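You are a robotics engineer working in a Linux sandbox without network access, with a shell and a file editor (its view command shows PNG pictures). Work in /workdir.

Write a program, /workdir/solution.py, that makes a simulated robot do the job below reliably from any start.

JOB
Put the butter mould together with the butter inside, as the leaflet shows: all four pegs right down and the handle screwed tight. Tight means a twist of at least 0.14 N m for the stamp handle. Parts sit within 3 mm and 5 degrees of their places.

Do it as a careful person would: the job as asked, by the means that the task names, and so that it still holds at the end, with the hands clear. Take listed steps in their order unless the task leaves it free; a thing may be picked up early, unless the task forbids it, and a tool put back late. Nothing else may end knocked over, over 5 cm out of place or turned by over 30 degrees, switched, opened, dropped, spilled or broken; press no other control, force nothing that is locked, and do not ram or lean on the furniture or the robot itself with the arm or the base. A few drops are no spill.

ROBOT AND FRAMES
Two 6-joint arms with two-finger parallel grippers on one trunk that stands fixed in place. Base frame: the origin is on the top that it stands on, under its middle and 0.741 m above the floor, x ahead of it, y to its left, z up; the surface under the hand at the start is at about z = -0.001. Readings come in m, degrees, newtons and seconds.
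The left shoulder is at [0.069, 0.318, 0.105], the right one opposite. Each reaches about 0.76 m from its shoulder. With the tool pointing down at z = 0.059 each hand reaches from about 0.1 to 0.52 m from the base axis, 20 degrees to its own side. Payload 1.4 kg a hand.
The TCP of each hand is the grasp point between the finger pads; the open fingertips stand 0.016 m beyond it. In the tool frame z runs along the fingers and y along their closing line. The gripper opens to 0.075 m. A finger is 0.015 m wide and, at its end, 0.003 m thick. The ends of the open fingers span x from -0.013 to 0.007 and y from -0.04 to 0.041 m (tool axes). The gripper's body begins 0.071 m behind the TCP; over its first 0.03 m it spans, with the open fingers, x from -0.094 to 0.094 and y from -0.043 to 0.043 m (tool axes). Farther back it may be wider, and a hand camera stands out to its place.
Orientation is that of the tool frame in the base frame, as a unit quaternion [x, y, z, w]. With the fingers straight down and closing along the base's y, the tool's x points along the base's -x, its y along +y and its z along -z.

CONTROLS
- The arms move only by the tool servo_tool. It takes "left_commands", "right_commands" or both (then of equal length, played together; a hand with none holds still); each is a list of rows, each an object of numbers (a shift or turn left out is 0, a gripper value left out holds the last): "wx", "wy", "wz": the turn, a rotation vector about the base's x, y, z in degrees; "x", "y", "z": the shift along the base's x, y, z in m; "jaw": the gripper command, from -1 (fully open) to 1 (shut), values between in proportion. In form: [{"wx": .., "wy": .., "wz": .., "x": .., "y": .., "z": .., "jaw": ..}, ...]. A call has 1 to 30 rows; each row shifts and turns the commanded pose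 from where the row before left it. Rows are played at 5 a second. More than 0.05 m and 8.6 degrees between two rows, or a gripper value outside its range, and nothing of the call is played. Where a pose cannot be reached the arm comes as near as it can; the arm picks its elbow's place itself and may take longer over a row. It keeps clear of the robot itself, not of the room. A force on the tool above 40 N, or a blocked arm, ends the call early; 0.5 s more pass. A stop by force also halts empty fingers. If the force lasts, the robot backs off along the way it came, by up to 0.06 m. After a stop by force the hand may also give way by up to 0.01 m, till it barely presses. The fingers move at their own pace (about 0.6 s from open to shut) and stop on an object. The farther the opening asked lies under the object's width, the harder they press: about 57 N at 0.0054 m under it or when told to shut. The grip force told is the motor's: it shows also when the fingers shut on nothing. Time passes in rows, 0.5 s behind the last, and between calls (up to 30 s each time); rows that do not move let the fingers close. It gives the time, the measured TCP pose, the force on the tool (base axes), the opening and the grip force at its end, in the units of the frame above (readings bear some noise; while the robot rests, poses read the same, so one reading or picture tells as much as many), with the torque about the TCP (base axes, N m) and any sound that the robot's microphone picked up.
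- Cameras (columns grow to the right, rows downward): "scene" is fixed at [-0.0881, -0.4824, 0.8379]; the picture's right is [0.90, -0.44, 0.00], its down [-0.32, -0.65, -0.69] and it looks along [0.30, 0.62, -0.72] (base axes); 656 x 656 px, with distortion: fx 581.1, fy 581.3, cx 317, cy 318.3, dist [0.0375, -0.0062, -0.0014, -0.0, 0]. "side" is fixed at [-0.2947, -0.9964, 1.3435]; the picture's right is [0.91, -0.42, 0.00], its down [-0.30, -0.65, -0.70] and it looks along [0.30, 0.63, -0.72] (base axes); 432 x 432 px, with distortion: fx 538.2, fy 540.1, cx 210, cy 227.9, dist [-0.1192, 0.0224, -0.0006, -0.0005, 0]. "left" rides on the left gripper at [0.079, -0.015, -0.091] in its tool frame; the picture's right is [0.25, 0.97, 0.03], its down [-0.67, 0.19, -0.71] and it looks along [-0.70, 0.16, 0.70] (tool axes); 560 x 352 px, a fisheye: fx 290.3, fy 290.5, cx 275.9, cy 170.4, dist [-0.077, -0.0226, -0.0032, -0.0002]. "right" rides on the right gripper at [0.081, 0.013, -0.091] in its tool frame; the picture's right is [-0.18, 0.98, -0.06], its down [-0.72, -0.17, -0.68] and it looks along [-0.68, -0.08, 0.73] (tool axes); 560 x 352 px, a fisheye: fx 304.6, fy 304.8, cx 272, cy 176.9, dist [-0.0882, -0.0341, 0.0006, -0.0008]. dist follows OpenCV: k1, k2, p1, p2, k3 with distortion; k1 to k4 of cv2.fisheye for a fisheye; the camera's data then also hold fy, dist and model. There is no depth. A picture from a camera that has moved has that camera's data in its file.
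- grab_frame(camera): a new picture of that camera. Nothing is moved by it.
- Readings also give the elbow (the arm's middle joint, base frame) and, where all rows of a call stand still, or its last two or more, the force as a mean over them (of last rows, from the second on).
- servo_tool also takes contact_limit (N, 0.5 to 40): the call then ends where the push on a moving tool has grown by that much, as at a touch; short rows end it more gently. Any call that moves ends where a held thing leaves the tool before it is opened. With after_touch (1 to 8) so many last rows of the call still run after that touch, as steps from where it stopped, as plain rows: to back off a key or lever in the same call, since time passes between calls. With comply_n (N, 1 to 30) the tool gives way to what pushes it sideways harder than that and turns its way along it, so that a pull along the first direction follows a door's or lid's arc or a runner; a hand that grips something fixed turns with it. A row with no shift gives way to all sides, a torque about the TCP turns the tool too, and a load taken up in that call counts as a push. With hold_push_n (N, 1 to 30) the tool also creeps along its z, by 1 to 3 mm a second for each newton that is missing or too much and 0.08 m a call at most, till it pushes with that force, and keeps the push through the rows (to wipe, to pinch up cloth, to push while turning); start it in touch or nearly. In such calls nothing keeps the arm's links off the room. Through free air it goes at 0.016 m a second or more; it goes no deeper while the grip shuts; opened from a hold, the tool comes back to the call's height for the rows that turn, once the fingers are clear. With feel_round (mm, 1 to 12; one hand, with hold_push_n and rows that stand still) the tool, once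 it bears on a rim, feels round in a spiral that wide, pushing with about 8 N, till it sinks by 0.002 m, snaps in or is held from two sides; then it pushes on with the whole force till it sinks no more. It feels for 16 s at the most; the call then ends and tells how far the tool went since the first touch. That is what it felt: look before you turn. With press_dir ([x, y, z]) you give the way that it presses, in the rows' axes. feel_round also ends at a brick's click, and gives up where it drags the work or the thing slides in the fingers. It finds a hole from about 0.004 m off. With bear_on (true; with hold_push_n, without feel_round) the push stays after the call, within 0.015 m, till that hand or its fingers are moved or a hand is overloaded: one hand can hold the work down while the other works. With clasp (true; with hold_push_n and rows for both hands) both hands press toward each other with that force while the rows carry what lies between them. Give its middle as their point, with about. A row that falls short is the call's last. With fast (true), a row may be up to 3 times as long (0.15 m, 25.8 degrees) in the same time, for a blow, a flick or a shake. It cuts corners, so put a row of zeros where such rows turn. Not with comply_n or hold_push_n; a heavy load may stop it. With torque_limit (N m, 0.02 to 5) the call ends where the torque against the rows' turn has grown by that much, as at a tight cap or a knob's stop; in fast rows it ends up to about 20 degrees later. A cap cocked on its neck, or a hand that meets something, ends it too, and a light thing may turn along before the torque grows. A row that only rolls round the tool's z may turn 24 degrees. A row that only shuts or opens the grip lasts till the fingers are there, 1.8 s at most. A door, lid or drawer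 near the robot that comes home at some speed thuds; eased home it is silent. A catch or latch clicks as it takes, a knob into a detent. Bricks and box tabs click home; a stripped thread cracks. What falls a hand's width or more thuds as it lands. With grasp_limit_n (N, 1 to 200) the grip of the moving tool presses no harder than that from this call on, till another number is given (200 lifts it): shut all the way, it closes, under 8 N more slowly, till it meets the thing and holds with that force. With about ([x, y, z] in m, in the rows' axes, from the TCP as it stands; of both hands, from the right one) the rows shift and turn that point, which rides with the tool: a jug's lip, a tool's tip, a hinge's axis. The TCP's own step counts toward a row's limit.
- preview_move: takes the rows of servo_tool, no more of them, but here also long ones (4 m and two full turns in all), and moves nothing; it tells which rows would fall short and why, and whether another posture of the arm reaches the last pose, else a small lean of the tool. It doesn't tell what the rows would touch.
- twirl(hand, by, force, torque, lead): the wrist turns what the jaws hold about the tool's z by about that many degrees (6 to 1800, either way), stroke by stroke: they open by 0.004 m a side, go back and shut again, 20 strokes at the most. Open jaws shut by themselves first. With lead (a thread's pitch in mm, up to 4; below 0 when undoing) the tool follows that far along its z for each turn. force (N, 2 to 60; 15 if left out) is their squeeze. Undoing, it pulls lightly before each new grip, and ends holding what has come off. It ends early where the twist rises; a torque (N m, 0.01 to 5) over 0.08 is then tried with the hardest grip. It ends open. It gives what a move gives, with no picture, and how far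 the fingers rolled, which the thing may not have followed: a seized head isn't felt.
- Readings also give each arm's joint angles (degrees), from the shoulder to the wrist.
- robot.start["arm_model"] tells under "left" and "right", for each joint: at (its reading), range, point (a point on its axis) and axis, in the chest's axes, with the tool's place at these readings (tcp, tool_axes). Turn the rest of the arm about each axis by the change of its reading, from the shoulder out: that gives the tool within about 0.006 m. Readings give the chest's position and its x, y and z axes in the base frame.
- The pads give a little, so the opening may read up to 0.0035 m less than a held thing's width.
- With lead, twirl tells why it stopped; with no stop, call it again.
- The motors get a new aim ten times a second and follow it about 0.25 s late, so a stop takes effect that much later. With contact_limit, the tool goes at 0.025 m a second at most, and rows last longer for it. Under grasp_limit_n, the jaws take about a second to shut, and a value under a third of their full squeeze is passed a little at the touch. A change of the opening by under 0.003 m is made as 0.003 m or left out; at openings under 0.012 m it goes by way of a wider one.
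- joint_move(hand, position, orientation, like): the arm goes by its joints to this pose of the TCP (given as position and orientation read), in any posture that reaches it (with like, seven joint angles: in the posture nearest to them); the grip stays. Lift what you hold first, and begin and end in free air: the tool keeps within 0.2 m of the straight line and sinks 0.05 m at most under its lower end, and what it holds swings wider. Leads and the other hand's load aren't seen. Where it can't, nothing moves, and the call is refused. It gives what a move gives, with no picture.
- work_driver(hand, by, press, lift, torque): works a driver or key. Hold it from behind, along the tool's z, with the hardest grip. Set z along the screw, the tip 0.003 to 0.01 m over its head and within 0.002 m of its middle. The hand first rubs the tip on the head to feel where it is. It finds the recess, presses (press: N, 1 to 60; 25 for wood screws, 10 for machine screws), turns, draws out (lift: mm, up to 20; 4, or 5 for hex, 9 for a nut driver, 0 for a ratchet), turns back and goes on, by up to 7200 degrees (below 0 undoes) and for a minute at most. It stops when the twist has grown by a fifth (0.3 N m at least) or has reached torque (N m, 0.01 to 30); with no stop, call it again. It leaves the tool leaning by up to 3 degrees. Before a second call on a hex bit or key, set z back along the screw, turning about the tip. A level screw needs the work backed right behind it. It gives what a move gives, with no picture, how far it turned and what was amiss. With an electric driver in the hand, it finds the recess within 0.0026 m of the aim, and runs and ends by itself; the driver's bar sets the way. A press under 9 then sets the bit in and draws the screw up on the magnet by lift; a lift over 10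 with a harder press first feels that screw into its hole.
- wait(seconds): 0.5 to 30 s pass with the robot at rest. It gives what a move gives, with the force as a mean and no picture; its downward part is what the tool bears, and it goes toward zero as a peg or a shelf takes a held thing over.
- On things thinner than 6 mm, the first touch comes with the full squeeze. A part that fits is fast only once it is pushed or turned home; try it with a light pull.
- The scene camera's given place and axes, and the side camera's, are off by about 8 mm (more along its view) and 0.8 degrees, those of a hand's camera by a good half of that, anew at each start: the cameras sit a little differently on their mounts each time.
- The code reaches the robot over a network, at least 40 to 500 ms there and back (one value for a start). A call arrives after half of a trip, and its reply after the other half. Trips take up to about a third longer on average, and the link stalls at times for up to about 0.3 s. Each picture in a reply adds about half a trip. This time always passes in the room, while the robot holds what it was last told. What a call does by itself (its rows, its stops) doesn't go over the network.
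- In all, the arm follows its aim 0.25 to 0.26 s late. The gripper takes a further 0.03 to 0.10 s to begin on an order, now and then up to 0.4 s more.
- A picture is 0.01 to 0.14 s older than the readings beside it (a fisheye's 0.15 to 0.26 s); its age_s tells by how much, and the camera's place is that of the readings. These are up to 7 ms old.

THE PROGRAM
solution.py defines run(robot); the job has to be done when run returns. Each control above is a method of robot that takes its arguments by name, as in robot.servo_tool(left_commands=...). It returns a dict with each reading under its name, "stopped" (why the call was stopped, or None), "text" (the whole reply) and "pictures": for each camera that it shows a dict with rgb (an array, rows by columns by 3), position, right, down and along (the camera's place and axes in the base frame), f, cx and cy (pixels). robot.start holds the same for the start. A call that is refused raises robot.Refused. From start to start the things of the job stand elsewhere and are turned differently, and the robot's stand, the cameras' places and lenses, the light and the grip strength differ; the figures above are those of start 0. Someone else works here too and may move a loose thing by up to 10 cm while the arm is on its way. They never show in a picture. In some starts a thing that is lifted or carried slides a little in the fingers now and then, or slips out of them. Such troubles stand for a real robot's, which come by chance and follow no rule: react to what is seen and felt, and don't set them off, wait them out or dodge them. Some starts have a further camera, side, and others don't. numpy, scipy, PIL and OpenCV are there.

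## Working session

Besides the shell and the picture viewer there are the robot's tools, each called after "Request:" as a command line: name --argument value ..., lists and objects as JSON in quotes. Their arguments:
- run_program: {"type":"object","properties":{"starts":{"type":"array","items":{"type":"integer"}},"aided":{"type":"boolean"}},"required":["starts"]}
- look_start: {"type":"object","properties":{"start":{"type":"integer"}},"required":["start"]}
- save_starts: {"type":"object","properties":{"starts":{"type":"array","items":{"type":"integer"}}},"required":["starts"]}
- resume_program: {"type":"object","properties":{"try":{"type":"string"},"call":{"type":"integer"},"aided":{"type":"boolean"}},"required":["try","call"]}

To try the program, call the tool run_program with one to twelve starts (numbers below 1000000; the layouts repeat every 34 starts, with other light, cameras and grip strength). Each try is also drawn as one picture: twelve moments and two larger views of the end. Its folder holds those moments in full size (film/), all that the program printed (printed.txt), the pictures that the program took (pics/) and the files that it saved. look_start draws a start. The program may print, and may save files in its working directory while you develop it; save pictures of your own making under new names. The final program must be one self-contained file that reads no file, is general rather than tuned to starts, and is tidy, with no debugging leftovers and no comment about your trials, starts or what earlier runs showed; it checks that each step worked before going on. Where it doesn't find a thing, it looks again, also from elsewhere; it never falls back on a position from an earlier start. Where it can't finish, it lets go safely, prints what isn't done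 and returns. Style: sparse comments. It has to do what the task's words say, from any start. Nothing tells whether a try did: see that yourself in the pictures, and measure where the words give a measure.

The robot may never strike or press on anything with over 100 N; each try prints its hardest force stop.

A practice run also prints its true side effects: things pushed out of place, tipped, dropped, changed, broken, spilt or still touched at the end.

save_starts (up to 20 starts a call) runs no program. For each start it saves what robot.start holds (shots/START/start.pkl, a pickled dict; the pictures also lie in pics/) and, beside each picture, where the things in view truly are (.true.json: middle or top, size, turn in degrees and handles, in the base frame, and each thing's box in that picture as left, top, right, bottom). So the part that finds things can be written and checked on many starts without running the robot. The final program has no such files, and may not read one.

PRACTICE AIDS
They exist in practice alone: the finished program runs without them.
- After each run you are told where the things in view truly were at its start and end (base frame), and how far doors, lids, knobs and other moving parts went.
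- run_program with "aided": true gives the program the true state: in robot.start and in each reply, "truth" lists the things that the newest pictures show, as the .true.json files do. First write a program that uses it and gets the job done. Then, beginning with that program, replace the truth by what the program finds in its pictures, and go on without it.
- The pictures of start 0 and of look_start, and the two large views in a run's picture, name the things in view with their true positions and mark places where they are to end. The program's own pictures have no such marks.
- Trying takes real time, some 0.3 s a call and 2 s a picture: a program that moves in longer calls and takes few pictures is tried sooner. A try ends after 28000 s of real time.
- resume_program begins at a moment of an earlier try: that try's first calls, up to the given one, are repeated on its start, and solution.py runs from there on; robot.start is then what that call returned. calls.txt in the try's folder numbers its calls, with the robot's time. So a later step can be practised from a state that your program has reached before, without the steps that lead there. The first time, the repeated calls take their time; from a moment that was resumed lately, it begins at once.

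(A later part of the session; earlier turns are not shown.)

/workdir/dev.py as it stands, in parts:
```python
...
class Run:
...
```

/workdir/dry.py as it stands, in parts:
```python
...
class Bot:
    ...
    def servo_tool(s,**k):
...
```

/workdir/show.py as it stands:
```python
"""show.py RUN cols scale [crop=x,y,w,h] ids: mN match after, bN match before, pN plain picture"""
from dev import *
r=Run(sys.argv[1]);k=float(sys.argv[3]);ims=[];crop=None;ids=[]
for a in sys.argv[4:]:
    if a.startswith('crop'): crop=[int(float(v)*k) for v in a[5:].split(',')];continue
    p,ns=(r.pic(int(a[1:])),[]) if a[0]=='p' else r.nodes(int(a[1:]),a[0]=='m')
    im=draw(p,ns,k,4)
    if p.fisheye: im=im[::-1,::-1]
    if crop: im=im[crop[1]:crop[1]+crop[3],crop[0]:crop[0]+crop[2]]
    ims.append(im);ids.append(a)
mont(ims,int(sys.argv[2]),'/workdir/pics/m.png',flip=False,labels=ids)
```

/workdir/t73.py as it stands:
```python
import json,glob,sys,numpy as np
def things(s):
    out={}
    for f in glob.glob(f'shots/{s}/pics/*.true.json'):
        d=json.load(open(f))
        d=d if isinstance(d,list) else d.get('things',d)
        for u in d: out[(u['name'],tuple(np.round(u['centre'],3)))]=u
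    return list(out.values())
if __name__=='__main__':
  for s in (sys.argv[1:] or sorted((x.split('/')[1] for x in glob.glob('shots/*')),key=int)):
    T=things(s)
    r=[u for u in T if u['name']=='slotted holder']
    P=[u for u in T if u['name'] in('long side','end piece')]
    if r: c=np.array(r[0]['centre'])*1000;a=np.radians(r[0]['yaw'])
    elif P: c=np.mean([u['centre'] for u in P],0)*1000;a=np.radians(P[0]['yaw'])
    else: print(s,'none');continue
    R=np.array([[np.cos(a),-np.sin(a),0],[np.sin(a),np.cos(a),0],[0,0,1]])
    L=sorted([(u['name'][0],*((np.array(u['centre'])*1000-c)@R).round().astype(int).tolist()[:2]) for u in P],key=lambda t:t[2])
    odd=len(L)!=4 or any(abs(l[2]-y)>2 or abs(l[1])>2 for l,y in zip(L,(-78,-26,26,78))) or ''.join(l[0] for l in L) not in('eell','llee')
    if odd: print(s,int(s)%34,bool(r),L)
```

```bash
cd /workdir && cat src/k_plan.py
```

```text
# ---------------------------------------------------------------- choosing a hand and a grasp

ASKEW = 100  # the cost of a grasp that is only good for moving a part to a better place


def holds(points, tilts, skews=(0,), cost=0, swing=0):
    """Grasps at points of a part, the better points first, tilted about the closing line and skewed across it."""
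    return [(pose(point, rot(X * skew) @ rot(Z * swing)), tilt, cost + rank / 2 + (point[0] / 45) ** 4 + abs(skew) / 3)
            for rank, point in enumerate(points) for skew in skews for tilt in tilts]


class Handling:
    """How a kind of part is taken. Grasps are tool poses in the part's frame; turns leave the part as it is."""

    def __init__(self, kind, size, weight, draw, options, symmetry=180, tilt=(0, 20), flip=None):
        self.kind, self.size, self.weight, self.draw, self.symmetry = kind, size, weight, draw, symmetry
        flips = [pose()] + ([pose(Z * flip, rot(X * 180))] if flip else [])
        self.turns = np.array([F @ turn(Z * a) for F in flips for a in range(0, 360, symmetry)])
        grasps, costs = [], []
        for turned, (T, lean, cost) in itertools.product(self.turns, options):
            end_on = np.exp(-((lean + 42) / 16) ** 2) * (symmetry < 180)  # the camera looks along a round part
            grasps.append(turned @ T @ pose(R=rot(Y * lean) @ DOWN) @ pose(-PAD))
            costs.append(cost + ((lean - tilt[0]) / tilt[1]) ** 2 + 8 * end_on)
        self.grasps, self.costs = np.array(grasps), np.array(costs)
        self.widths = np.resize([self.width(grasp) for grasp in grasps[:len(options)]], len(grasps))

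    def width(self, grasp):
        """The opening at which the fingers meet the part."""
        between = np.mgrid[-4:5:4, -36.5:37, -4:5:4].reshape(3, -1).T
        return 2 * abs(between[SHAPES[self.kind].distance(apply(grasp, PAD + between)) < 0, 1]).max() + 1


EDGEWISE = (holds([(x, -4.5, 32) for x in (35, 10, 47, -25)], (0, 15, 30), [90], ASKEW)
            + holds([(x, -7, 32) for x in (35, 10, 47, -25)], (0, -20, -40), [90], ASKEW + 2))
BY_TENON = holds([(72, -3, 32), (78, -5, 32)], range(-40, 61, 20), [90], ASKEW + 6)
BY_MORTISES = holds([(0, -5, z) for z in (31, 33)], (0, -15, 15), [90], ASKEW + 14, 90)
BY_STUD = [hold for swing in range(0, 180, 30) for hold in holds([(0, 0, 26.5)], range(-50, 31, 10), swing=swing)]
BY_FLANKS = holds([(x, 0, z) for z in (4, 0) for x in (-25, 25)], (130, 140, 150, 180), cost=ASKEW)
CROSSWISE = [hold for x, tilts in ((4, (90, 110, 130)), (-4, [-90]), (-6.3, (-110, -130)))
             for hold in holds([(x, 0, z) for z in (50, 38, 63)], tilts, cost=ASKEW)]
HANDLING = {how.kind: how for how in (
    Handling("long side", 14, 0.8, 16, holds([(-18, 0, 44), (5, 0, 44), (30, 0, 44), (-44, 0, 48), (-66, 0, 36)],
                                             range(-60, 41, 10)) + EDGEWISE + BY_TENON, flip=64),
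    Handling("end piece", 12, 0.55, 16, holds([(-8, 0, 47), (-16, 0, 50), (4, 0, 48), (56, 0, 50), (-56, 0, 52)],
                                              range(-60, 31, 10)) + EDGEWISE + BY_MORTISES, flip=64),
    Handling("peg", 14, 0.05, 34, holds([(0, 0, 60)], range(-60, 41, 10)) + holds([(6.3, 0, 57)], (50, 60), cost=3)
             + holds([(-2.5, 0, 55)], (-50, -60, -68), cost=3) + CROSSWISE, 30, tilt=(-2, 16)),
    Handling("peg holder", 50, 2, 4, holds([(x, 0, 26) for x in (0, -46, 46)], range(-30, 31, 10))),
    Handling("butter", 52, 2.2, 10, holds([(0, 0, 35)], range(-50, 31, 10))
             + holds([(0, 0, 27)], range(-50, 31, 10), (-10, 10, -20, 20), ASKEW)
             + holds([(12, -6, 22)], (0, 20, 40), [90], ASKEW), tilt=(-10, 9), flip=44),
    Handling("stamp", 12, 0.6, 10, BY_STUD + BY_FLANKS, tilt=(0, 17)),
    Handling("handle", 34, 0.2, 10, holds([(0, 0, 36)], range(-135, 136, 5))
             + holds([(0, 0, 36)], range(-135, 136, 5), (-25, 25, -45, 45), ASKEW), 30, tilt=(0, 45)))}

# For each kind: how far out it meets the rim, how well it is aimed, how it may lie once seated, and how it has to.
FITS = {
    "long side": (11.5, (0.9, 0.5, 1.2, 1.5, 1, 0.4), (3, 0.7, 0.1, 0.3, 0.1, 0.6), (6, 2.5, 2, 3, 2, 2.5)),
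    "end piece": (34, (1.5, 0.8, 0.5, 0.6, 1.5, 0.7), (3, 0.8, 0.1, 0.1, 0.3, 1.5), (2.5, 2.5, 2, 2, 3, 3)),
    "peg": (30, (0.5, 0.5, 1, 1.2, 1.2, 10), (0.5, 0.5, 0.2, 1, 1, 0), (2.5, 2.5, 2, 5, 5, 180)),
    "butter": (54, (0.6, 0.5, 2, 1, 1.2, 1), (1.5, 1.5, 0.2, 0.2, 0.2, 1.5), (6, 6, 4, 6, 5, 6)),
    "stamp": (10, (0.5, 0.6, 1.2, 1.5, 1.2, 0.5), (1.5, 1.5, 0.2, 0.3, 0.3, 2), (3.5, 3.5, 2.5, 4, 3, 4.5)),
    "handle": (5.5, (0.5, 0.5, 1, 1.5, 1.5, 10), (0.5, 0.5, 0.5, 1, 1, 0), (2.5, 2.5, 3, 6, 6, 180)),
    "table": (0, (4, 4, 2, 2, 2, 6), None, None),
}
LOWEST_EYE = {"end piece": 115, "handle": 80}  # from lower down the camera does not show the fit
AIMS = np.mgrid[-4.5:4.6:0.25, -3:3.1:0.25].reshape(2, -1).T  # along and across the line of sight


class Seat:
    """A place for a kind of part on a base, or on the table. The part comes from the side that way points to."""

    def __init__(self, kind, base, T, way=Z, part=None):
        self.kind, self.base, self.T, self.way, self.part = kind, base, T, way, part
        self.rim, self.aim, self.spread, self.allowed = FITS[kind if base else "table"]
        self.root, self.via, self.filled = base and base.root(), self, False
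        self.bias = np.zeros(3)  # what touch has shown the pictures to be off by
        self.beyond = 2.5 if way[2] else 3.5  # how far past the seat a push is aimed
        self.outward = X * np.sign(T[0, 3]) * (kind == "peg" and base is not None)  # away from the end piece
        self.blocked = []  # where the part has met the rim
        self.fall = 40 if base and kind == "butter" else 0  # the fingers do not fit in beside the butter

    def frame(self):
        return self.base.world() if self.base else pose()

    def tool(self, shift, lean=0 * Z):
        return self.frame() @ pose(self.T[:3, 3] + self.bias + shift, rot(lean) @ self.T[:3, :3]) @ inv(self.part.T)

    def miss(self):
        T = inv(self.frame()) @ self.part.world()
        return np.r_[T[:3, 3] - self.T[:3, 3], rotvec(T[:3, :3] @ self.T[:3, :3].T)]

    def out(self):
        return self.miss()[:3] @ self.way

    def aside(self):
        return self.miss()[:3] - self.way * self.out() - self.bias

    def entered(self):
        upright, twisted = norm(self.miss()[3:5]) < 12, HANDLING[self.kind].symmetry == 180 and abs(self.miss()[5]) > 20
        return -8 < self.out() < max(self.rim - 3, 3.3) and norm(self.aside()) < 7 and upright and not twisted

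    def back_out(self, gap):
        self.part.parent.line(self.tool(self.way * (self.rim + gap)), 3, False)

    def sight(self):
        """From the hand's camera to the part that the hand holds."""
        arm = self.part.parent
        return (self.part.world() - arm.world() @ arm.mount)[:3, 3] @ self.frame()[:3, :3]

    def likeliest(self):
        """The best aim that is left. The pictures are least sure along the line of sight."""
        across, scale = unit(np.cross(self.way, self.sight())), 0.4 if self.fall else 1
        aims = scale * AIMS @ (np.cross(across, self.way), across)
        odds = np.exp(-0.5 * norm(AIMS / (2.1, 1.2)) ** 2) * (aims[:, 2] > -0.5)
        for spot in self.blocked:
            odds *= 1 - 0.7 * np.exp(-(norm(aims - spot) / 1.5 / scale) ** 4)
        return aims[odds.argmax()]

    def drifts(self):
        """The poses to which a side or an end piece may have slid."""
        if self.kind == "long side":
            return [pose(X * shift) @ self.T for shift in range(-24, 25, 6)]
        return [pose(self.way * shift) @ self.T @ turn(Z * yaw) for shift in range(0, 31, 6) for yaw in (0, -6, 6)]

    def snagged(self):
        """The butter tips in the fingers where an end of it meets the rim. The aim then shifts away from that end."""
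        tipped = np.sign(self.miss()[4]) if self.fall and abs(self.miss()[4]) > 6 else 0
        self.bias[0] = np.clip(self.bias[0] + 1.8 * tipped, -3.6, 3.6)
        return tipped != 0


def from_feet(points):
    """How far points are from the feet of the arms and of the pole."""
    return np.min([norm((points - foot)[..., :2]) for foot in (Z, *FOOT.values())], 0)


def edgewise(grasp):
    return abs(grasp[..., 2, 1]) > 0.9


class Planner(Lookout):
    def __init__(self, robot):
        super().__init__(robot)
        self.daring = 0  # how much of its margin round things the hand gives up

    def strains(self, arm, part, tools, shifts, opening, beside=None):
        """The cost of each tool pose, moved through these shifts; infinite where it cannot be done."""
        cost, most = np.zeros(len(tools)), min(1 + self.daring / 2, 4) if part.kind == "butter" else 4
        postures = [arm.solve(pose(shift) @ tools) for shift in shifts]
        for q in postures:
            spare = arm.spare(q)
            lean = (0.5 - spare[:, 3]).clip(0, most)  # leaning the tool a little relieves the wrist
            spare = (spare + np.outer(lean, np.eye(6)[3])) / (6, 6, 6, 3, 10, 6)
            strain = ((2 - spare).clip(0) ** 2).sum(1) / 2 + (q[:, 4] / 45) ** 2 + 4 * lean
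            cost += np.where(spare.min(1) > 0.15, strain, np.inf)
        beside = self.other(arm).parking if beside is None else beside
        for q, margin in zip(postures + [None], (0, 0, 10)):
            able = np.isfinite(cost)
            if able.any():
                q = q[able] if not margin else arm.reach(lifted(tools[able], 60))
                room = self.clearance(arm, q, opening, [part], beside=beside) - margin + self.daring
                cramped = (1 - arm.own_room(q, *arm.balls(q, opening)) / 25).clip(0) ** 2 * 8
                cost[able] += np.where(room > 0, (1 - room / 6).clip(0) ** 2 * 4 + cramped, np.inf)
        return cost / len(shifts)

    def grasps(self, arm, part, at, beside=None):
        """The different grasps by which an arm can take a part from a pose, and their costs."""
        how = HANDLING[part.kind]
        tools, openings = at @ how.grasps, how.widths + 8
        usable = (abs(tools[:, 2, 1]) < (0.88 if how.symmetry == 180 else 0.35)) & (tools[:, 2, 2] < -0.3)
        cost = np.full(len(tools), np.inf)
        for opening in np.unique(openings[usable]):
            chosen = usable & (openings == opening)
            cost[chosen] = self.strains(arm, part, tools[chosen], [0 * Z, how.draw * Z], opening, beside)
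        alike = (cost + how.costs).reshape(len(how.turns), -1)
        best = (alike.argmin(0) * alike.shape[1] + np.arange(alike.shape[1]))[np.isfinite(alike.min(0))]
        return how.grasps[best], alike.ravel()[best]

    def carry(self, arm, part, grasps, costs, seat):
        """The cheapest way for one arm to bring a part to a seat: cost, grasp, the part's turn."""
        how, frame = HANDLING[part.kind], seat.frame()
        if not len(grasps):
            return np.inf, None, None
        tools = (frame @ seat.T @ how.turns[:, None] @ grasps).reshape(-1, 4, 4)
        shifts = np.outer((seat.fall, seat.rim + 4), frame[:3, :3] @ seat.way)
        cost = self.strains(arm, part, tools, shifts, how.size + 6)
        if seat.outward.any():  # a peg has to pass over the end piece
            q = arm.solve(pose(Z * 56) @ tools)
            cost -= arm.spare(q)[:, 3].clip(None, 0) * np.where(q[:, 1] < -20, 1.2, 0.3)
        if seat.base:
            cost[(tools @ arm.mount)[:, 2, 3] < LOWEST_EYE.get(part.kind, 0)] = np.inf
        cost = cost.reshape(len(how.turns), -1) + np.where(edgewise(grasps), np.inf, costs * (1 if seat.base else 0.3))
        if not np.isfinite(cost.min()):
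            return np.inf, None, None
        turned, grasp = np.unravel_index(cost.argmin(), cost.shape)
        far = norm(FOOT[arm.hand] - tools[0, :3, 3])
        unsteady = far / 300 + (max(far - 380, 0) / 40) ** 2 * (seat.fall > 0)
        return cost.min() + unsteady, grasps[grasp], how.turns[turned]

    def direct(self, part, at, seat):
        """The cheapest way for either arm to bring a part from a pose to a seat: cost, grasp, arm."""
        options = [(*self.carry(arm, part, *self.grasps(arm, part, at), seat)[:2], arm) for arm in self.tuned]
        cost, grasp, arm = min(options, key=first)
        return cost if cost < ASKEW else np.inf, grasp, arm

    def allot(self, seats):
        """Shares out the loose parts among seats of a kind so that none is hard to do. Gives the first seat's."""
        parts = [t for t in self.things if t.kind == seats[0].kind and t.root() is not self.board]
        if len(parts) == 1:
            return parts[0]
        costs = np.array([[min(self.direct(part, part.world(), seat)[0], 50) for part in parts] for seat in seats])
        return parts[linear_sum_assignment(costs ** 2)[1][0]]

    def free_spots(self, part, count=8):
        spots = np.mgrid[140:500:30, -330:331:30, 0:1].reshape(3, -1).T.astype(float)
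        room = self.distance(spots + Z * 10, [part], table=False) - part.shape.radius
        room = np.minimum(room, from_feet(spots) - 170)
        merit = np.where(room > 8, np.minimum(room, 60) - norm(spots - (300, 0, 0)) / 8, -np.inf)
        for _ in range(count):
            if np.isfinite(merit.max()):
                yield spots[merit.argmax()]
                merit[norm(spots - spots[merit.argmax()]) < 85] = -np.inf

    def stopover(self, part, choices, seat):
        """The best place on the table for changing the grasp, given each arm's grasps: cost, grasp, arm, place."""
        best = np.inf, None, None, None
        for spot, rest in itertools.product(self.free_spots(part), RESTS[part.kind]):
            for yaw in range(0, HANDLING[part.kind].symmetry if rest[2, 2] > 0.9 else 360, 30):
                place = Seat(part.kind, None, flat(*spot, yaw) @ rest, part=part)
                cost, grasp, arm = min(((*self.carry(arm, part, *hold, place)[:2], arm) for arm, hold in choices.items()),
                                       key=first)
                if cost < best[0]:
                    cost += min(1.5 * self.direct(part, place.T, seat)[0], 60 + norm(spot - (300, 0, 0)) / 10)
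                if cost < best[0]:
                    best = cost, grasp, arm, place
        return best

    def meeting(self, giver, seat):
        """The best posture in which to hold out a part to the other hand, and that hand's grasp."""
        part, taker, best = giver.held, self.other(giver), (np.inf, None, None)
        turns = attitudes(itertools.product((0, -35, 35, 180, -145, 145), (0, -30, 30, -65, 65), range(0, 360, 30)))
        places = np.array([pose((x, y, 210), R) @ pose(-part.shape.centre) for R in turns for x in (230, 330) for y in (-90, 0, 90)])
        postures = giver.solve(places @ inv(part.T))
        for k in np.flatnonzero(giver.spare(postures).min(1) > 8) if taker in self.tuned else ():
            effort = (postures[k, 4] / 45) ** 2 + 3 * abs(places[k, 2, 0])
            if effort < best[0] and self.clearance(giver, postures[[k]], 75, load=giver.cargo(), beside=taker.parking) > 35:
                grasps, costs = self.grasps(taker, part, places[k], postures[k])
                costs = costs + effort
                if costs.min(initial=ASKEW) < min(best[0], ASKEW):
                    onward = self.carry(taker, part, grasps, costs, seat)[:2], (costs.min() + 25, grasps[costs.argmin()])
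                    best = min([best] + [(*option, postures[k]) for option in onward], key=first)
        return best[2], best[1]
```

```bash
cd /workdir && grep -h "soft" runs/03[03]*/dev.txt | sed -E 's/\[([0-9]+) [^]]*\]/\1/' | tr '\n' ';'; echo; sed -n 460,476p runs/033_start345/calls.txt; python3 show.py 033_start345 2 1.5 m1812 m1813 p103 p104; python3 - <<'E'
from dev import *
r=Run('033_start345')
for i in (3,8,101,102,103,104,106,108):
    print(i,[{k:v for k,v in u.items() if k not in('box','name')} for u in r.pics[i]['truth'] if u['name']=='butter block'])
E
```

```text
404 soft 49.9 4.0;452 soft 52.8 6.9;489 soft 49.0 7.3;388 soft 49.2 6.7;423 soft 49.3 6.3;434 soft 50.0 4.6;454 soft 50.0 4.6;413 soft 50.3 5.8;395 soft 50.0 4.5;416 soft 49.5 5.6;381 soft 49.5 5.9;389 soft 49.8 4.5;379 soft 49.7 4.7;400 soft 50.0 4.8;385 soft 49.3 6.0;408 soft 49.8 4.7;409 soft 49.8 5.2;428 soft 49.2 6.7;382 soft 49.8 4.8;407 soft 49.4 7.0;394 soft 49.8 4.3;385 soft 49.8 4.1;376 soft 49.8 4.0;373 soft 49.5 5.5;466 soft 50.0 0.3;468 soft 49.2 0.2;470 soft 49.2 0.1;472 soft 49.2 0.1;488 soft 51.0 0.0;490 soft 49.0 0.1;492 soft 49.0 0.7;494 soft 48.0 0.6;
460 986.3 s servo_tool
461 986.5 s grab_frame
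462 987.8 s servo_tool
463 990.4 s servo_tool
464 991.9 s servo_tool
465 993.3 s servo_tool
466 996.0 s servo_tool
467 997.3 s servo_tool
468 999.5 s servo_tool
469 1000.8 s servo_tool
470 1003.2 s servo_tool
471 1004.5 s servo_tool
472 1006.8 s servo_tool
473 1009.4 s servo_tool
474 1010.7 s servo_tool
475 1017.9 s servo_tool
476 1019.0 s servo_tool
3 [{'centre': [0.442, -0.499, 0.021], 'size': [0.104, 0.052, 0.044], 'yaw': -59.0, 'tilt': 5, 'foot_top_z': [-0.005, 0.048]}]
8 [{'centre': [0.442, -0.499, 0.021], 'size': [0.104, 0.052, 0.044], 'yaw': -59.0, 'tilt': 5, 'foot_top_z': [-0.005, 0.048]}]
101 [{'centre': [0.442, -0.499, 0.021], 'size': [0.104, 0.052, 0.044], 'yaw': -59.0, 'tilt': 5, 'foot_top_z': [-0.005, 0.048]}]
102 [{'centre': [0.442, -0.499, 0.021], 'size': [0.104, 0.052, 0.044], 'yaw': -59.0, 'tilt': 5, 'foot_top_z': [-0.005, 0.048]}]
103 [{'centre': [0.443, -0.499, 0.021], 'size': [0.104, 0.052, 0.044], 'yaw': -58.0, 'tilt': 5, 'foot_top_z': [-0.005, 0.048]}]
104 [{'centre': [0.443, -0.499, 0.021], 'size': [0.104, 0.052, 0.044], 'yaw': -58.0, 'tilt': 5, 'foot_top_z': [-0.005, 0.048]}]
106 [{'centre': [0.443, -0.499, 0.021], 'size': [0.104, 0.052, 0.044], 'yaw': -58.0, 'tilt': 5, 'foot_top_z': [-0.005, 0.048]}]
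108 [{'centre': [0.443, -0.5, 0.021], 'size': [0.104, 0.052, 0.044], 'yaw': -59.0, 'tilt': 5, 'foot_top_z': [-0.005, 0.048]}]
```

View /workdir/pics/m.png

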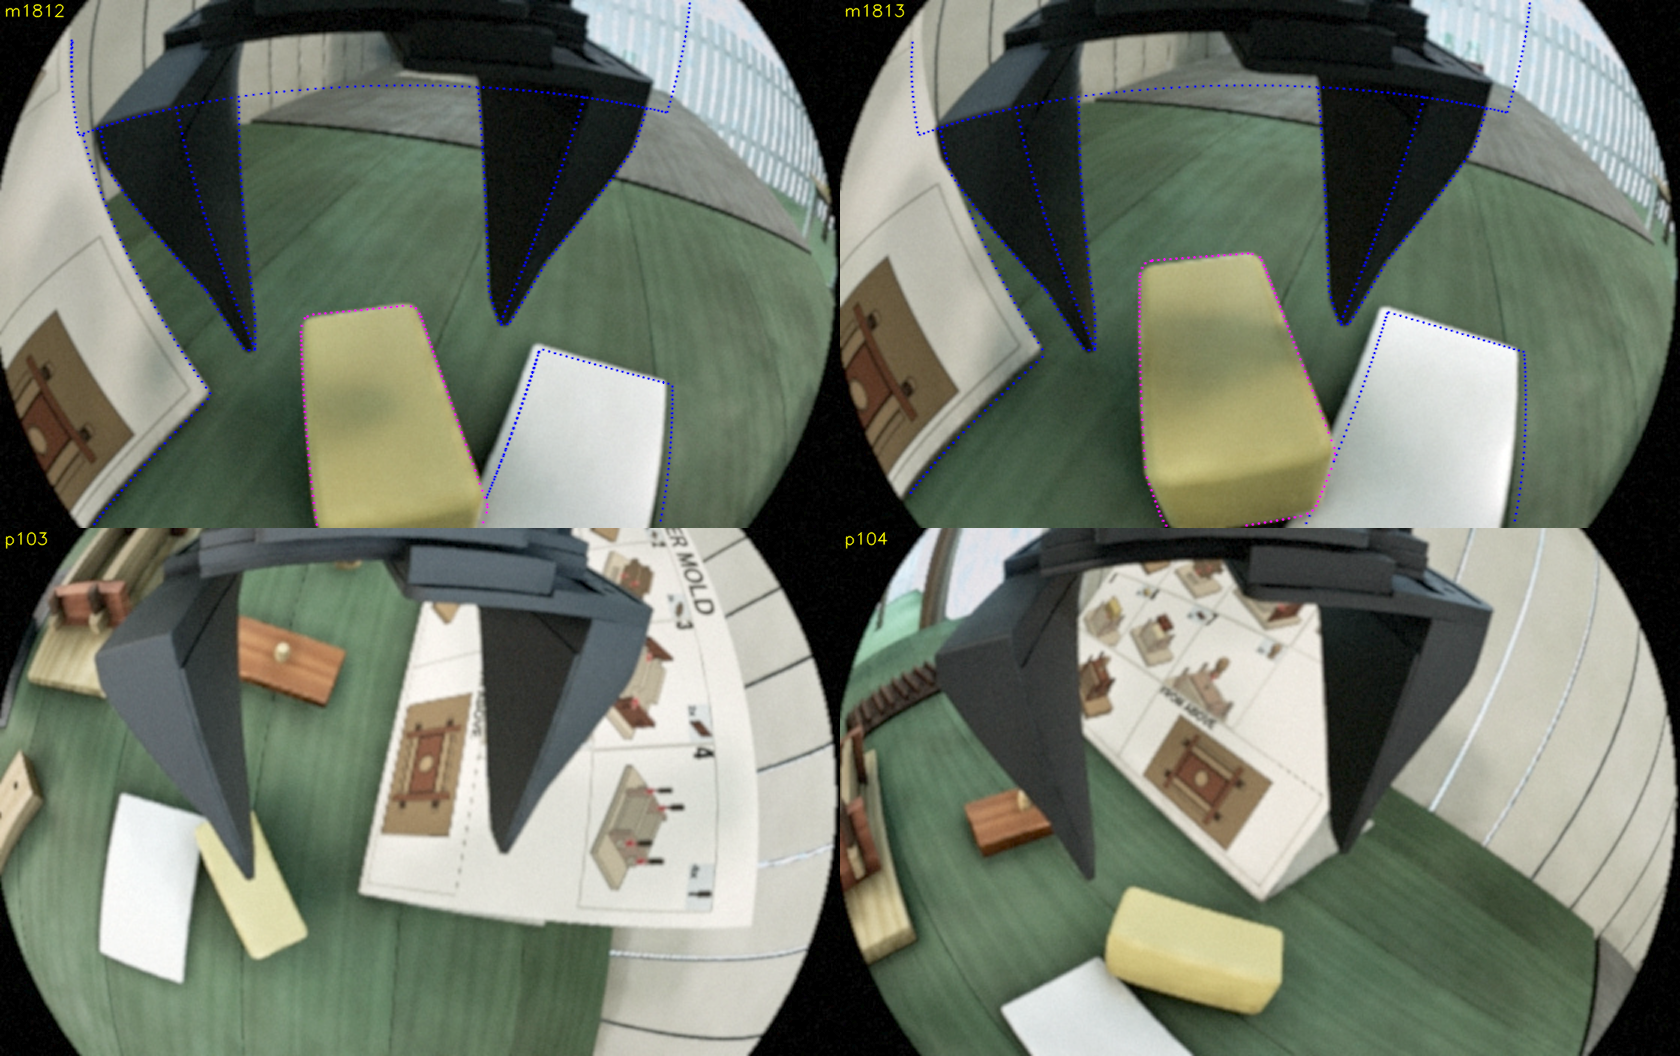

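```bash
cd /workdir && grep -h "soft" runs/0[12]*/dev.txt | sed -E 's/\[[^]]*\] soft//' | tr '\n' ';'; cat > solution.py <<'E'
def run(robot):
    hand = min(("left", "right"), key=lambda h: robot.start[h + "_position"][2])
    def jaw(w, n, **k):
        r = robot.servo_tool(**{hand + "_commands": [{"jaw": 1 - w / 37.5}] * n}, **k)
        return "%.1f/%.1f%s" % (r[hand + "_width"] * 1000, r[hand + "_grasp_force"], "!" if r["stopped"] else "")
    for limit in (1, 2, 2.5, 3, 3.5, 4):
        for wide, to in ((57, 50), (64, 50), (57, 48), (57, 0)):
            out = []
            for _ in range(3):
                jaw(wide, 2)
                out.append(jaw(to, 4, grasp_limit_n=limit) + " " + jaw(to, 4))
            print(limit, wide, to, out)
E
```

```text
 49.4 6.2; 49.6 5.8; 49.099999999999994 6.6; 49.9 3.4; 49.2 6.3; 49.4 5.6; 49.5 5.8; 49.9 5.4; 49.5 6.1; 49.3 6.0; 49.8 4.7; 49.4 5.6; 49.3 6.1; 49.2 6.3; 49.8 4.8; 57.8 5.0; 56.800000000000004 5.2; 57.1 6.0; 53.8 4.6; 57.1 3.6; 57.1 3.9; 57.1 3.9; 57.1 3.4; 57.1 3.7; 57.4 4.9; 54.1 6.1; 49.9 4.0; 49.9 3.9; 49.9 3.3; 49.9 4.1; 50.0 3.4; 50.0 3.7; 50.0 4.3; 49.2 6.9; 49.4 5.9; 49.4 6.1; 58.4 5.4; 57.1 8.9; 50.5 3.4; 50.2 4.5; 49.7 4.6; 49.4 5.9; 49.7 4.6; 49.8 4.1; 49.8 3.8; 49.8 4.5; 49.3 5.8; 49.4 5.3; 49.8 4.9; 49.2 6.5; 49.9 4.6; 49.9 4.3; 50.0 4.9; 49.2 0.1; 49.2 0.2; 49.2 0.0; 46.699999999999996 2.9; 46.5 3.8; 50.6 0.0; 48.5 0.1; 48.5 0.1; 49.0 0.0; 46.199999999999996 1.9; 48.5 1.8; 48.099999999999994 2.4; 46.699999999999996 3.2; 48.300000000000004 0.4; 46.699999999999996 3.7; 49.9 0.0; 49.0 0.5; 49.5 0.0; 46.699999999999996 1.5; 46.199999999999996 3.2; 48.300000000000004 0.0; 49.2 0.0; 49.2 0.0; 46.699999999999996 2.1; 46.199999999999996 3.4; 49.7 1.7; 48.5 4.8; 49.9 0.1; 47.800000000000004 0.1; 49.2 0.0; 46.699999999999996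 1.3; 47.800000000000004 0.1; 49.0 1.9; 49.2 0.3; 48.300000000000004 0.9; 47.4 2.7; 46.5 5.2; 49.9 0.0; 48.099999999999994 0.2; 49.0 0.1; 46.5 2.4; 47.1 2.0; 48.300000000000004 1.3; 49.7 0.0; 46.9 4.8; 49.9 0.2; 49.2 0.0; 46.9 1.2; 49.0 0.0; 46.199999999999996 2.7; 48.300000000000004 0.1; 49.5 0.2; 49.5 0.0; 46.699999999999996 1.6; 46.199999999999996 3.1; 49.9 0.3; 49.0 0.4; 48.099999999999994 0.0; 46.5 1.7; 46.699999999999996 1.1; 49.7 0.0; 48.800000000000004 0.3; 47.800000000000004 0.7; 48.800000000000004 0.1; 46.5 2.9; 49.9 0.0; 49.0 0.0; 49.0 0.0; 46.5 2.4; 46.0 3.3; 48.099999999999994 0.0; 49.5 0.0; 49.5 0.1; 46.699999999999996 1.1; 46.0 2.5; 49.5 5.8; 49.5 5.7; 49.9 4.7; 49.8 4.9; 51.0 2.2; 49.9 4.3; 50.2 4.2; 49.8 4.6; 50.0 4.0; 51.2 1.9; 50.0 4.0; 50.3 2.6; 50.2 4.0; 51.2 1.4; 49.6 5.6; 51.1 0.1; 49.0 0.1; 49.0 0.1; 48.099999999999994 0.0; 49.0 0.0; 49.0 0.0; 51.1 0.0; 49.0 0.1; 49.0 0.0; 49.2 0.1; 49.2 0.0; 49.2 0.0; 51.1 0.2; 51.1 0.2; 49.2 0.0; 49.2 0.1; 48.300000000000004 0.5; 46.9 2.9; 50.8 0.2; 50.8 0.0; 49.0 0.2; 49.0 0.1; 49.0 0.0; 49.0 0.0; 49.9 0.2; 49.0 0.0; 49.0 0.1; 49.0 0.0; 49.0 0.1; 49.0 0.0; 52.0 0.0; 49.0 0.1; 50.8 0.1; 48.099999999999994 1.0; 49.0 0.0; 49.0 0.2; 49.9 0.0; 49.0 0.8; 49.0 0.1; 49.0 0.1; 49.0 0.0; 49.0 0.1; 49.9 0.1; 49.0 0.1; 49.0 0.0; 49.0 0.0; 49.0 0.2; 49.0 0.0; 51.1 0.1; 49.0 0.1; 49.0 0.1; 49.0 0.0; 49.0 0.1; 49.2 0.0; 49.9 0.6; 51.1 0.0; 49.0 0.1; 48.300000000000004 1.3; 49.2 0.1; 49.0 0.0; 51.1 0.1; 51.1 0.1; 49.2 0.0; 49.0 0.3; 49.0 0.0; 49.2 0.1; 49.9 0.1; 51.1 0.1; 49.0 0.2; 49.0 0.0; 49.0 0.4; 49.2 0.1; 49.9 0.0; 51.1 0.0; 49.0 0.0; 49.0 0.0; 49.0 0.0; 49.0 0.0; 51.1 0.0; 51.1 0.1; 49.0 0.0; 49.0 0.1; 49.0 0.1; 49.0 0.1; 50.8 0.1; 50.8 0.0; 49.0 0.2; 48.099999999999994 0.7; 49.0 0.1; 49.0 0.0; 51.3 0.2; 49.0 0.1; 49.0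 0.1; 48.300000000000004 0.6; 49.2 0.0; 49.2 0.0; 49.8 4.3; 51.2 1.3; 50.0 3.7; 49.8 4.3; 50.4 5.7; 49.3 6.1; 49.2 6.6; 49.6 5.3; 49.8 4.0; 49.9 4.4; 49.4 5.6; 51.8 3.9; 49.8 4.0; 49.8 4.3; 49.4 5.4; 50.9 0.0; 48.0 0.1; 49.0 0.0; 49.0 0.0; 50.2 0.0; 49.2 0.0; 49.2 0.0; 49.2 0.0; 49.9 0.0; 49.0 0.1; 48.0 0.0; 49.2 0.1; 51.1 0.3; 49.2 0.8; 48.2 0.2; 48.2 0.1; 51.1 0.0; 49.2 0.1; 49.2 0.2; 48.2 0.4; 51.1 0.1; 49.2 0.1; 48.2 0.0; 49.2 0.0; 50.9 0.1; 48.0 0.4; 49.2 0.1; 49.2 0.0; 50.9 0.1; 49.0 0.2; 49.0 0.1; 49.0 0.0; 49.0 0.0; 49.0 0.0; 49.0 0.0; 49.0 0.1; 49.0 0.2; 48.0 0.1; 48.0 0.6; 49.2 0.1; 50.9 0.0; 49.0 0.1; 49.0 0.3; 49.0 0.3; 49.9 0.0; 49.0 0.1; 48.0 0.1; 49.0 0.0; 49.9 0.1; 49.0 0.0; 48.0 0.1; 48.0 0.4; 50.2 0.0; 48.2 0.0; 48.2 0.1; 48.2 0.0; 50.2 4.6; 49.9 3.5; 49.2 7.2; 49.8 4.3; 49.3 6.0; 49.8 4.9; 49.4 6.0; 49.4 6.0; 50.0 4.5; 49.8 4.2; 49.2 5.8; 50.8 5.2; 49.2 6.5; 49.4 5.7; 49.7 4.7; 49.8 4.3; 49.2 6.4; 49.3 6.0; 49.0 6.7; 49.4 6.1; 48.7 9.1; 49.8 4.4; 49.9 4.0; 49.3 6.0; 49.3 5.9; 49.9 4.5; 49.9 4.8; 49.6 5.1; 50.3 3.3; 50.2 4.1; 49.4 5.7; 49.3 7.0; 49.4 6.6; 59.4 5.5; 50.5 3.3; 49.2 7.2; 49.3 6.1; 49.4 6.2;
```

Request:
resume_program --try "033_start345" --call 465

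```text
start 345: the program ran to its end; ended at 1344 s after 216 calls; force stops 0; side effects: bm butter broken; bm butter is still touched; picture: runs/034_start345/film.png
truly, at the start (base frame, m): mould board middle [0.22, -0.23, 0.01], turned 86.0 degrees; long side middle [0.358, 0.042, 0.037], turned 102.0 degrees; long side middle [0.433, 0.065, 0.037], turned 101.0 degrees; end piece middle [0.279, 0.035, 0.037], turned 101.0 degrees; end piece middle [0.33, 0.045, 0.037], turned 101.0 degrees; peg middle [0.188, -0.466, 0.035], turned -159.0 degrees; peg middle [0.156, -0.499, 0.035], turned -51.0 degrees; peg middle [0.125, -0.533, 0.035], turned -47.0 degrees; peg middle [0.093, -0.566, 0.035], turned -11.0 degrees; butter block middle [0.442, -0.499, 0.021], turned -59.0 degrees; butter stamp middle [0.437, -0.307, 0.011], turned 171.0 degrees; stamp handle middle [0.468, -0.154, 0.011], turned -140.0 degrees; leaflet middle [0.652, -0.296, 0.128], turned -96.0 degrees; butter tile middle [0.355, -0.52, -0.001], turned -95.0 degrees; slotted holder middle [0.356, 0.05, 0.006], turned -79.0 degrees; peg holder middle [0.14, -0.516, 0.013], turned -134.0 degrees
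truly, at the end (base frame, m): mould board middle [0.22, -0.23, 0.01], turned 86.0 degrees; long side middle [0.257, -0.23, 0.047], turned 86.0 degrees; long side middle [0.184, -0.227, 0.047], turned 86.0 degrees; end piece middle [0.217, -0.292, 0.047], turned -3.0 degrees; end piece middle [0.225, -0.167, 0.047], turned -3.0 degrees; peg middle [0.188, -0.152, 0.063], turned 122.0 degrees; peg middle [0.179, -0.303, 0.063], turned 46.0 degrees; peg middle [0.252, -0.307, 0.063], turned 42.0 degrees; peg middle [0.262, -0.155, 0.063], turned -32.0 degrees; butter block middle [0.439, -0.494, 0.022], turned -59.0 degrees; butter stamp middle [0.437, -0.307, 0.011], turned 171.0 degrees; stamp handle middle [0.468, -0.154, 0.011], turned -140.0 degrees; butter tile middle [0.355, -0.52, -0.001], turned -95.0 degrees; leaflet middle [0.652, -0.296, 0.128], turned -96.0 degrees; peg holder middle [0.141, -0.516, 0.013], turned -134.0 degrees
1 57 50 ['51.4/2.8 51.4/2.1', '51.0/3.4 51.0/3.8', '51.5/2.5 51.4/2.5']
1 64 50 ['52.5/1.1 52.5/1.1', '52.6/1.0 52.6/0.9', '51.2/3.8 51.2/2.8']
1 57 48 ['50.8/3.2 50.8/3.8', '51.3/3.1 51.3/2.5', '51.6/2.3 51.6/1.6']
1 57 0 ['52.8/0.1 48.2/0.6', '50.9/0.8 50.9/0.3', '50.2/1.6 50.2/1.4']
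2 57 50 ['50.4/1.4 50.4/1.3', '49.4/4.5 49.4/4.0', '49.2/4.1 49.2/4.1']
2 64 50 ['49.7/3.1 49.7/3.1', '49.4/4.0 49.4/4.0', '49.2/4.2 49.2/4.8']
2 57 48 ['49.3/4.3 49.2/4.6', '49.2/4.7 49.2/4.3', '49.2/5.1 49.1/4.7']
2 57 0 ['50.5/2.4 50.4/1.3', '49.3/4.1 49.2/4.2', '49.2/4.5 49.2/4.3']
2.5 57 50 ['49.2/5.0 49.2/5.1', '49.2/5.1 49.2/4.2', '49.2/4.6 49.1/4.2']
2.5 64 50 ['49.8/2.9 49.8/2.7', '49.4/3.8 49.4/3.8', '49.9/2.5 49.9/2.7']
2.5 57 48 ['50.2/2.0 50.2/1.6', '49.2/4.2 49.2/4.1', '49.2/5.4 49.2/4.0']
2.5 57 0 ['49.2/5.1 49.1/4.5', '50.4/1.1 50.4/1.6', '44.5/18.3 44.5/5.2']
3 57 50 ['49.6/0.2 49.6/0.2', '50.6/0.1 50.6/0.0', '49.6/0.3 49.6/0.3']
3 64 50 ['48.7/0.2 48.6/0.7', '48.7/0.1 48.7/0.2', '49.0/0.4 49.0/0.3']
3 57 48 ['47.9/0.2 47.9/0.1', '47.1/1.3 47.1/1.6', '47.3/1.1 47.3/1.1']
3 57 0 ['45.8/2.8 45.8/2.5', '45.4/3.0 45.4/3.5', '46.0/2.3 46.0/3.0']
3.5 57 50 ['51.0/0.0 51.0/0.0', '50.0/0.0 50.0/0.1', '51.0/0.0 51.0/0.0']
3.5 64 50 ['51.0/0.0 51.0/0.1', '49.0/0.4 49.0/0.2', '49.0/0.2 49.0/0.0']
3.5 57 48 ['47.2/0.6 47.2/0.9', '48.2/0.3 48.2/0.1', '48.2/0.2 48.2/0.3']
3.5 57 0 ['45.3/4.8 45.2/4.0', '45.2/4.0 45.2/4.0', '45.9/2.9 45.9/3.5']
4 57 50 ['50.9/0.0 50.9/0.0', '49.9/0.0 49.9/0.0', '50.9/0.0 50.9/0.2']
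4 64 50 ['49.0/0.3 49.0/0.2', '49.0/0.5 49.0/0.1', '49.0/0.1 49.0/0.6']
4 57 48 ['48.0/0.6 48.0/0.1', '47.2/1.4 47.2/1.3', '48.2/0.5 48.2/0.3']
4 57 0 ['45.4/4.1 45.4/4.8', '45.9/2.8 45.9/2.7', '45.6/3.3 45.6/3.5']
```

```bash
cd /workdir && python3 - <<'E'
from t73 import *
for s in range(34):
    T=things(s)
    o=[(u['name'],u.get('tilt'),u['foot_top_z']) for u in T if u['name'] in('butter block','butter stamp') and u.get('tilt',0)>1]
    if o: print(s,o)
E
cat > solution.py <<'E'
def run(robot):
    hand = min(("left", "right"), key=lambda h: robot.start[h + "_position"][2])
    def jaw(w, n, **k):
        r = robot.servo_tool(**{hand + "_commands": [{"jaw": 1 - w / 37.5}] * n}, **k)
        return "%.1f/%.1f%s" % (r[hand + "_width"] * 1000, r[hand + "_grasp_force"], "!" if r["stopped"] else "")
    for _ in range(8):
        jaw(58, 2)
        print("A", jaw(53.3, 3, grasp_limit_n=1), jaw(50, 3), jaw(50, 3, grasp_limit_n=2.5), jaw(50, 3, grasp_limit_n=4), jaw(50, 10))
    for _ in range(8):
        jaw(58, 2)
        print("B", jaw(51, 3, grasp_limit_n=1), jaw(47.5, 3), jaw(47.5, 3, grasp_limit_n=2.5), jaw(47.5, 3, grasp_limit_n=4), jaw(47.5, 10))
E
```

```text
1 [('butter block', 10, [-0.008, 0.048])]
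4 [('butter block', 5, [-0.004, 0.049])]
5 [('butter block', 5, [-0.005, 0.048])]
7 [('butter block', 6, [-0.009, 0.047])]
8 [('butter block', 5, [-0.002, 0.052])]
9 [('butter stamp', 7, [-0.003, 0.042])]
14 [('butter block', 5, [-0.008, 0.045])]
```

Request:
resume_program --try "033_start345" --call 465

```text
start 345: the program ran to its end; ended at 1150 s after 96 calls; force stops 0; side effects: bm butter broken; bm butter is still touched; picture: runs/035_start345/film.png
truly, at the start (base frame, m): mould board middle [0.22, -0.23, 0.01], turned 86.0 degrees; long side middle [0.358, 0.042, 0.037], turned 102.0 degrees; long side middle [0.433, 0.065, 0.037], turned 101.0 degrees; end piece middle [0.279, 0.035, 0.037], turned 101.0 degrees; end piece middle [0.33, 0.045, 0.037], turned 101.0 degrees; peg middle [0.188, -0.466, 0.035], turned -159.0 degrees; peg middle [0.156, -0.499, 0.035], turned -51.0 degrees; peg middle [0.125, -0.533, 0.035], turned -47.0 degrees; peg middle [0.093, -0.566, 0.035], turned -11.0 degrees; butter block middle [0.442, -0.499, 0.021], turned -59.0 degrees; butter stamp middle [0.437, -0.307, 0.011], turned 171.0 degrees; stamp handle middle [0.468, -0.154, 0.011], turned -140.0 degrees; leaflet middle [0.652, -0.296, 0.128], turned -96.0 degrees; butter tile middle [0.355, -0.52, -0.001], turned -95.0 degrees; slotted holder middle [0.356, 0.05, 0.006], turned -79.0 degrees; peg holder middle [0.14, -0.516, 0.013], turned -134.0 degrees
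truly, at the end (base frame, m): mould board middle [0.22, -0.23, 0.01], turned 86.0 degrees; long side middle [0.257, -0.23, 0.047], turned 86.0 degrees; long side middle [0.184, -0.227, 0.047], turned 86.0 degrees; end piece middle [0.217, -0.292, 0.047], turned -3.0 degrees; end piece middle [0.225, -0.167, 0.047], turned -3.0 degrees; peg middle [0.188, -0.152, 0.063], turned 122.0 degrees; peg middle [0.179, -0.303, 0.063], turned 46.0 degrees; peg middle [0.252, -0.307, 0.063], turned 42.0 degrees; peg middle [0.262, -0.155, 0.063], turned -32.0 degrees; butter block middle [0.442, -0.497, 0.021], turned -59.0 degrees; butter stamp middle [0.437, -0.307, 0.011], turned 171.0 degrees; stamp handle middle [0.468, -0.154, 0.011], turned -140.0 degrees; butter tile middle [0.355, -0.52, -0.001], turned -95.0 degrees; leaflet middle [0.652, -0.296, 0.128], turned -96.0 degrees; peg holder middle [0.141, -0.516, 0.013], turned -134.0 degrees
A 54.0/0.1 51.5/2.4 51.5/2.2 51.4/2.6 51.4/3.0
A 52.6/0.8 52.6/1.3 49.7/8.2! 49.7/7.8 49.7/7.8
A 51.9/2.0 51.9/1.8 51.9/1.5 50.2/0.0! 50.3/0.3
A 52.2/0.1 49.3/0.1 49.3/0.3 49.3/0.6 49.3/0.3
A 52.2/0.0 49.2/0.1 49.2/0.3 49.2/0.8 49.2/0.2
A 52.2/0.0 49.2/0.2 49.2/0.2 49.2/0.2 49.2/0.1
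A 51.2/0.1 48.2/0.1 48.2/0.2 48.2/0.1 48.2/0.6
A 52.2/0.0 48.3/0.1 48.3/0.0 48.3/0.2 48.3/0.2
B 49.3/0.2 46.6/1.5 46.6/1.5 46.6/1.2 46.6/1.9
B 50.5/0.0 47.7/0.4 47.7/0.3 47.7/0.9 47.7/1.1
B 50.7/0.0 47.9/0.4 47.9/0.5 47.9/0.9 47.9/0.2
B 50.8/0.1 47.9/1.0 47.9/0.6 47.9/0.5 47.9/0.8
B 50.9/0.1 46.1/2.6 46.1/2.4 46.1/2.6 46.1/2.3
B 49.3/0.3 45.8/2.9 45.8/3.4 45.8/3.0 45.8/2.7
B 49.0/0.5 47.6/1.1! 47.5/1.1 47.5/0.6 47.5/0.7
B 51.5/0.0 46.0/2.7 46.0/2.7 46.0/2.5 46.0/2.9
```

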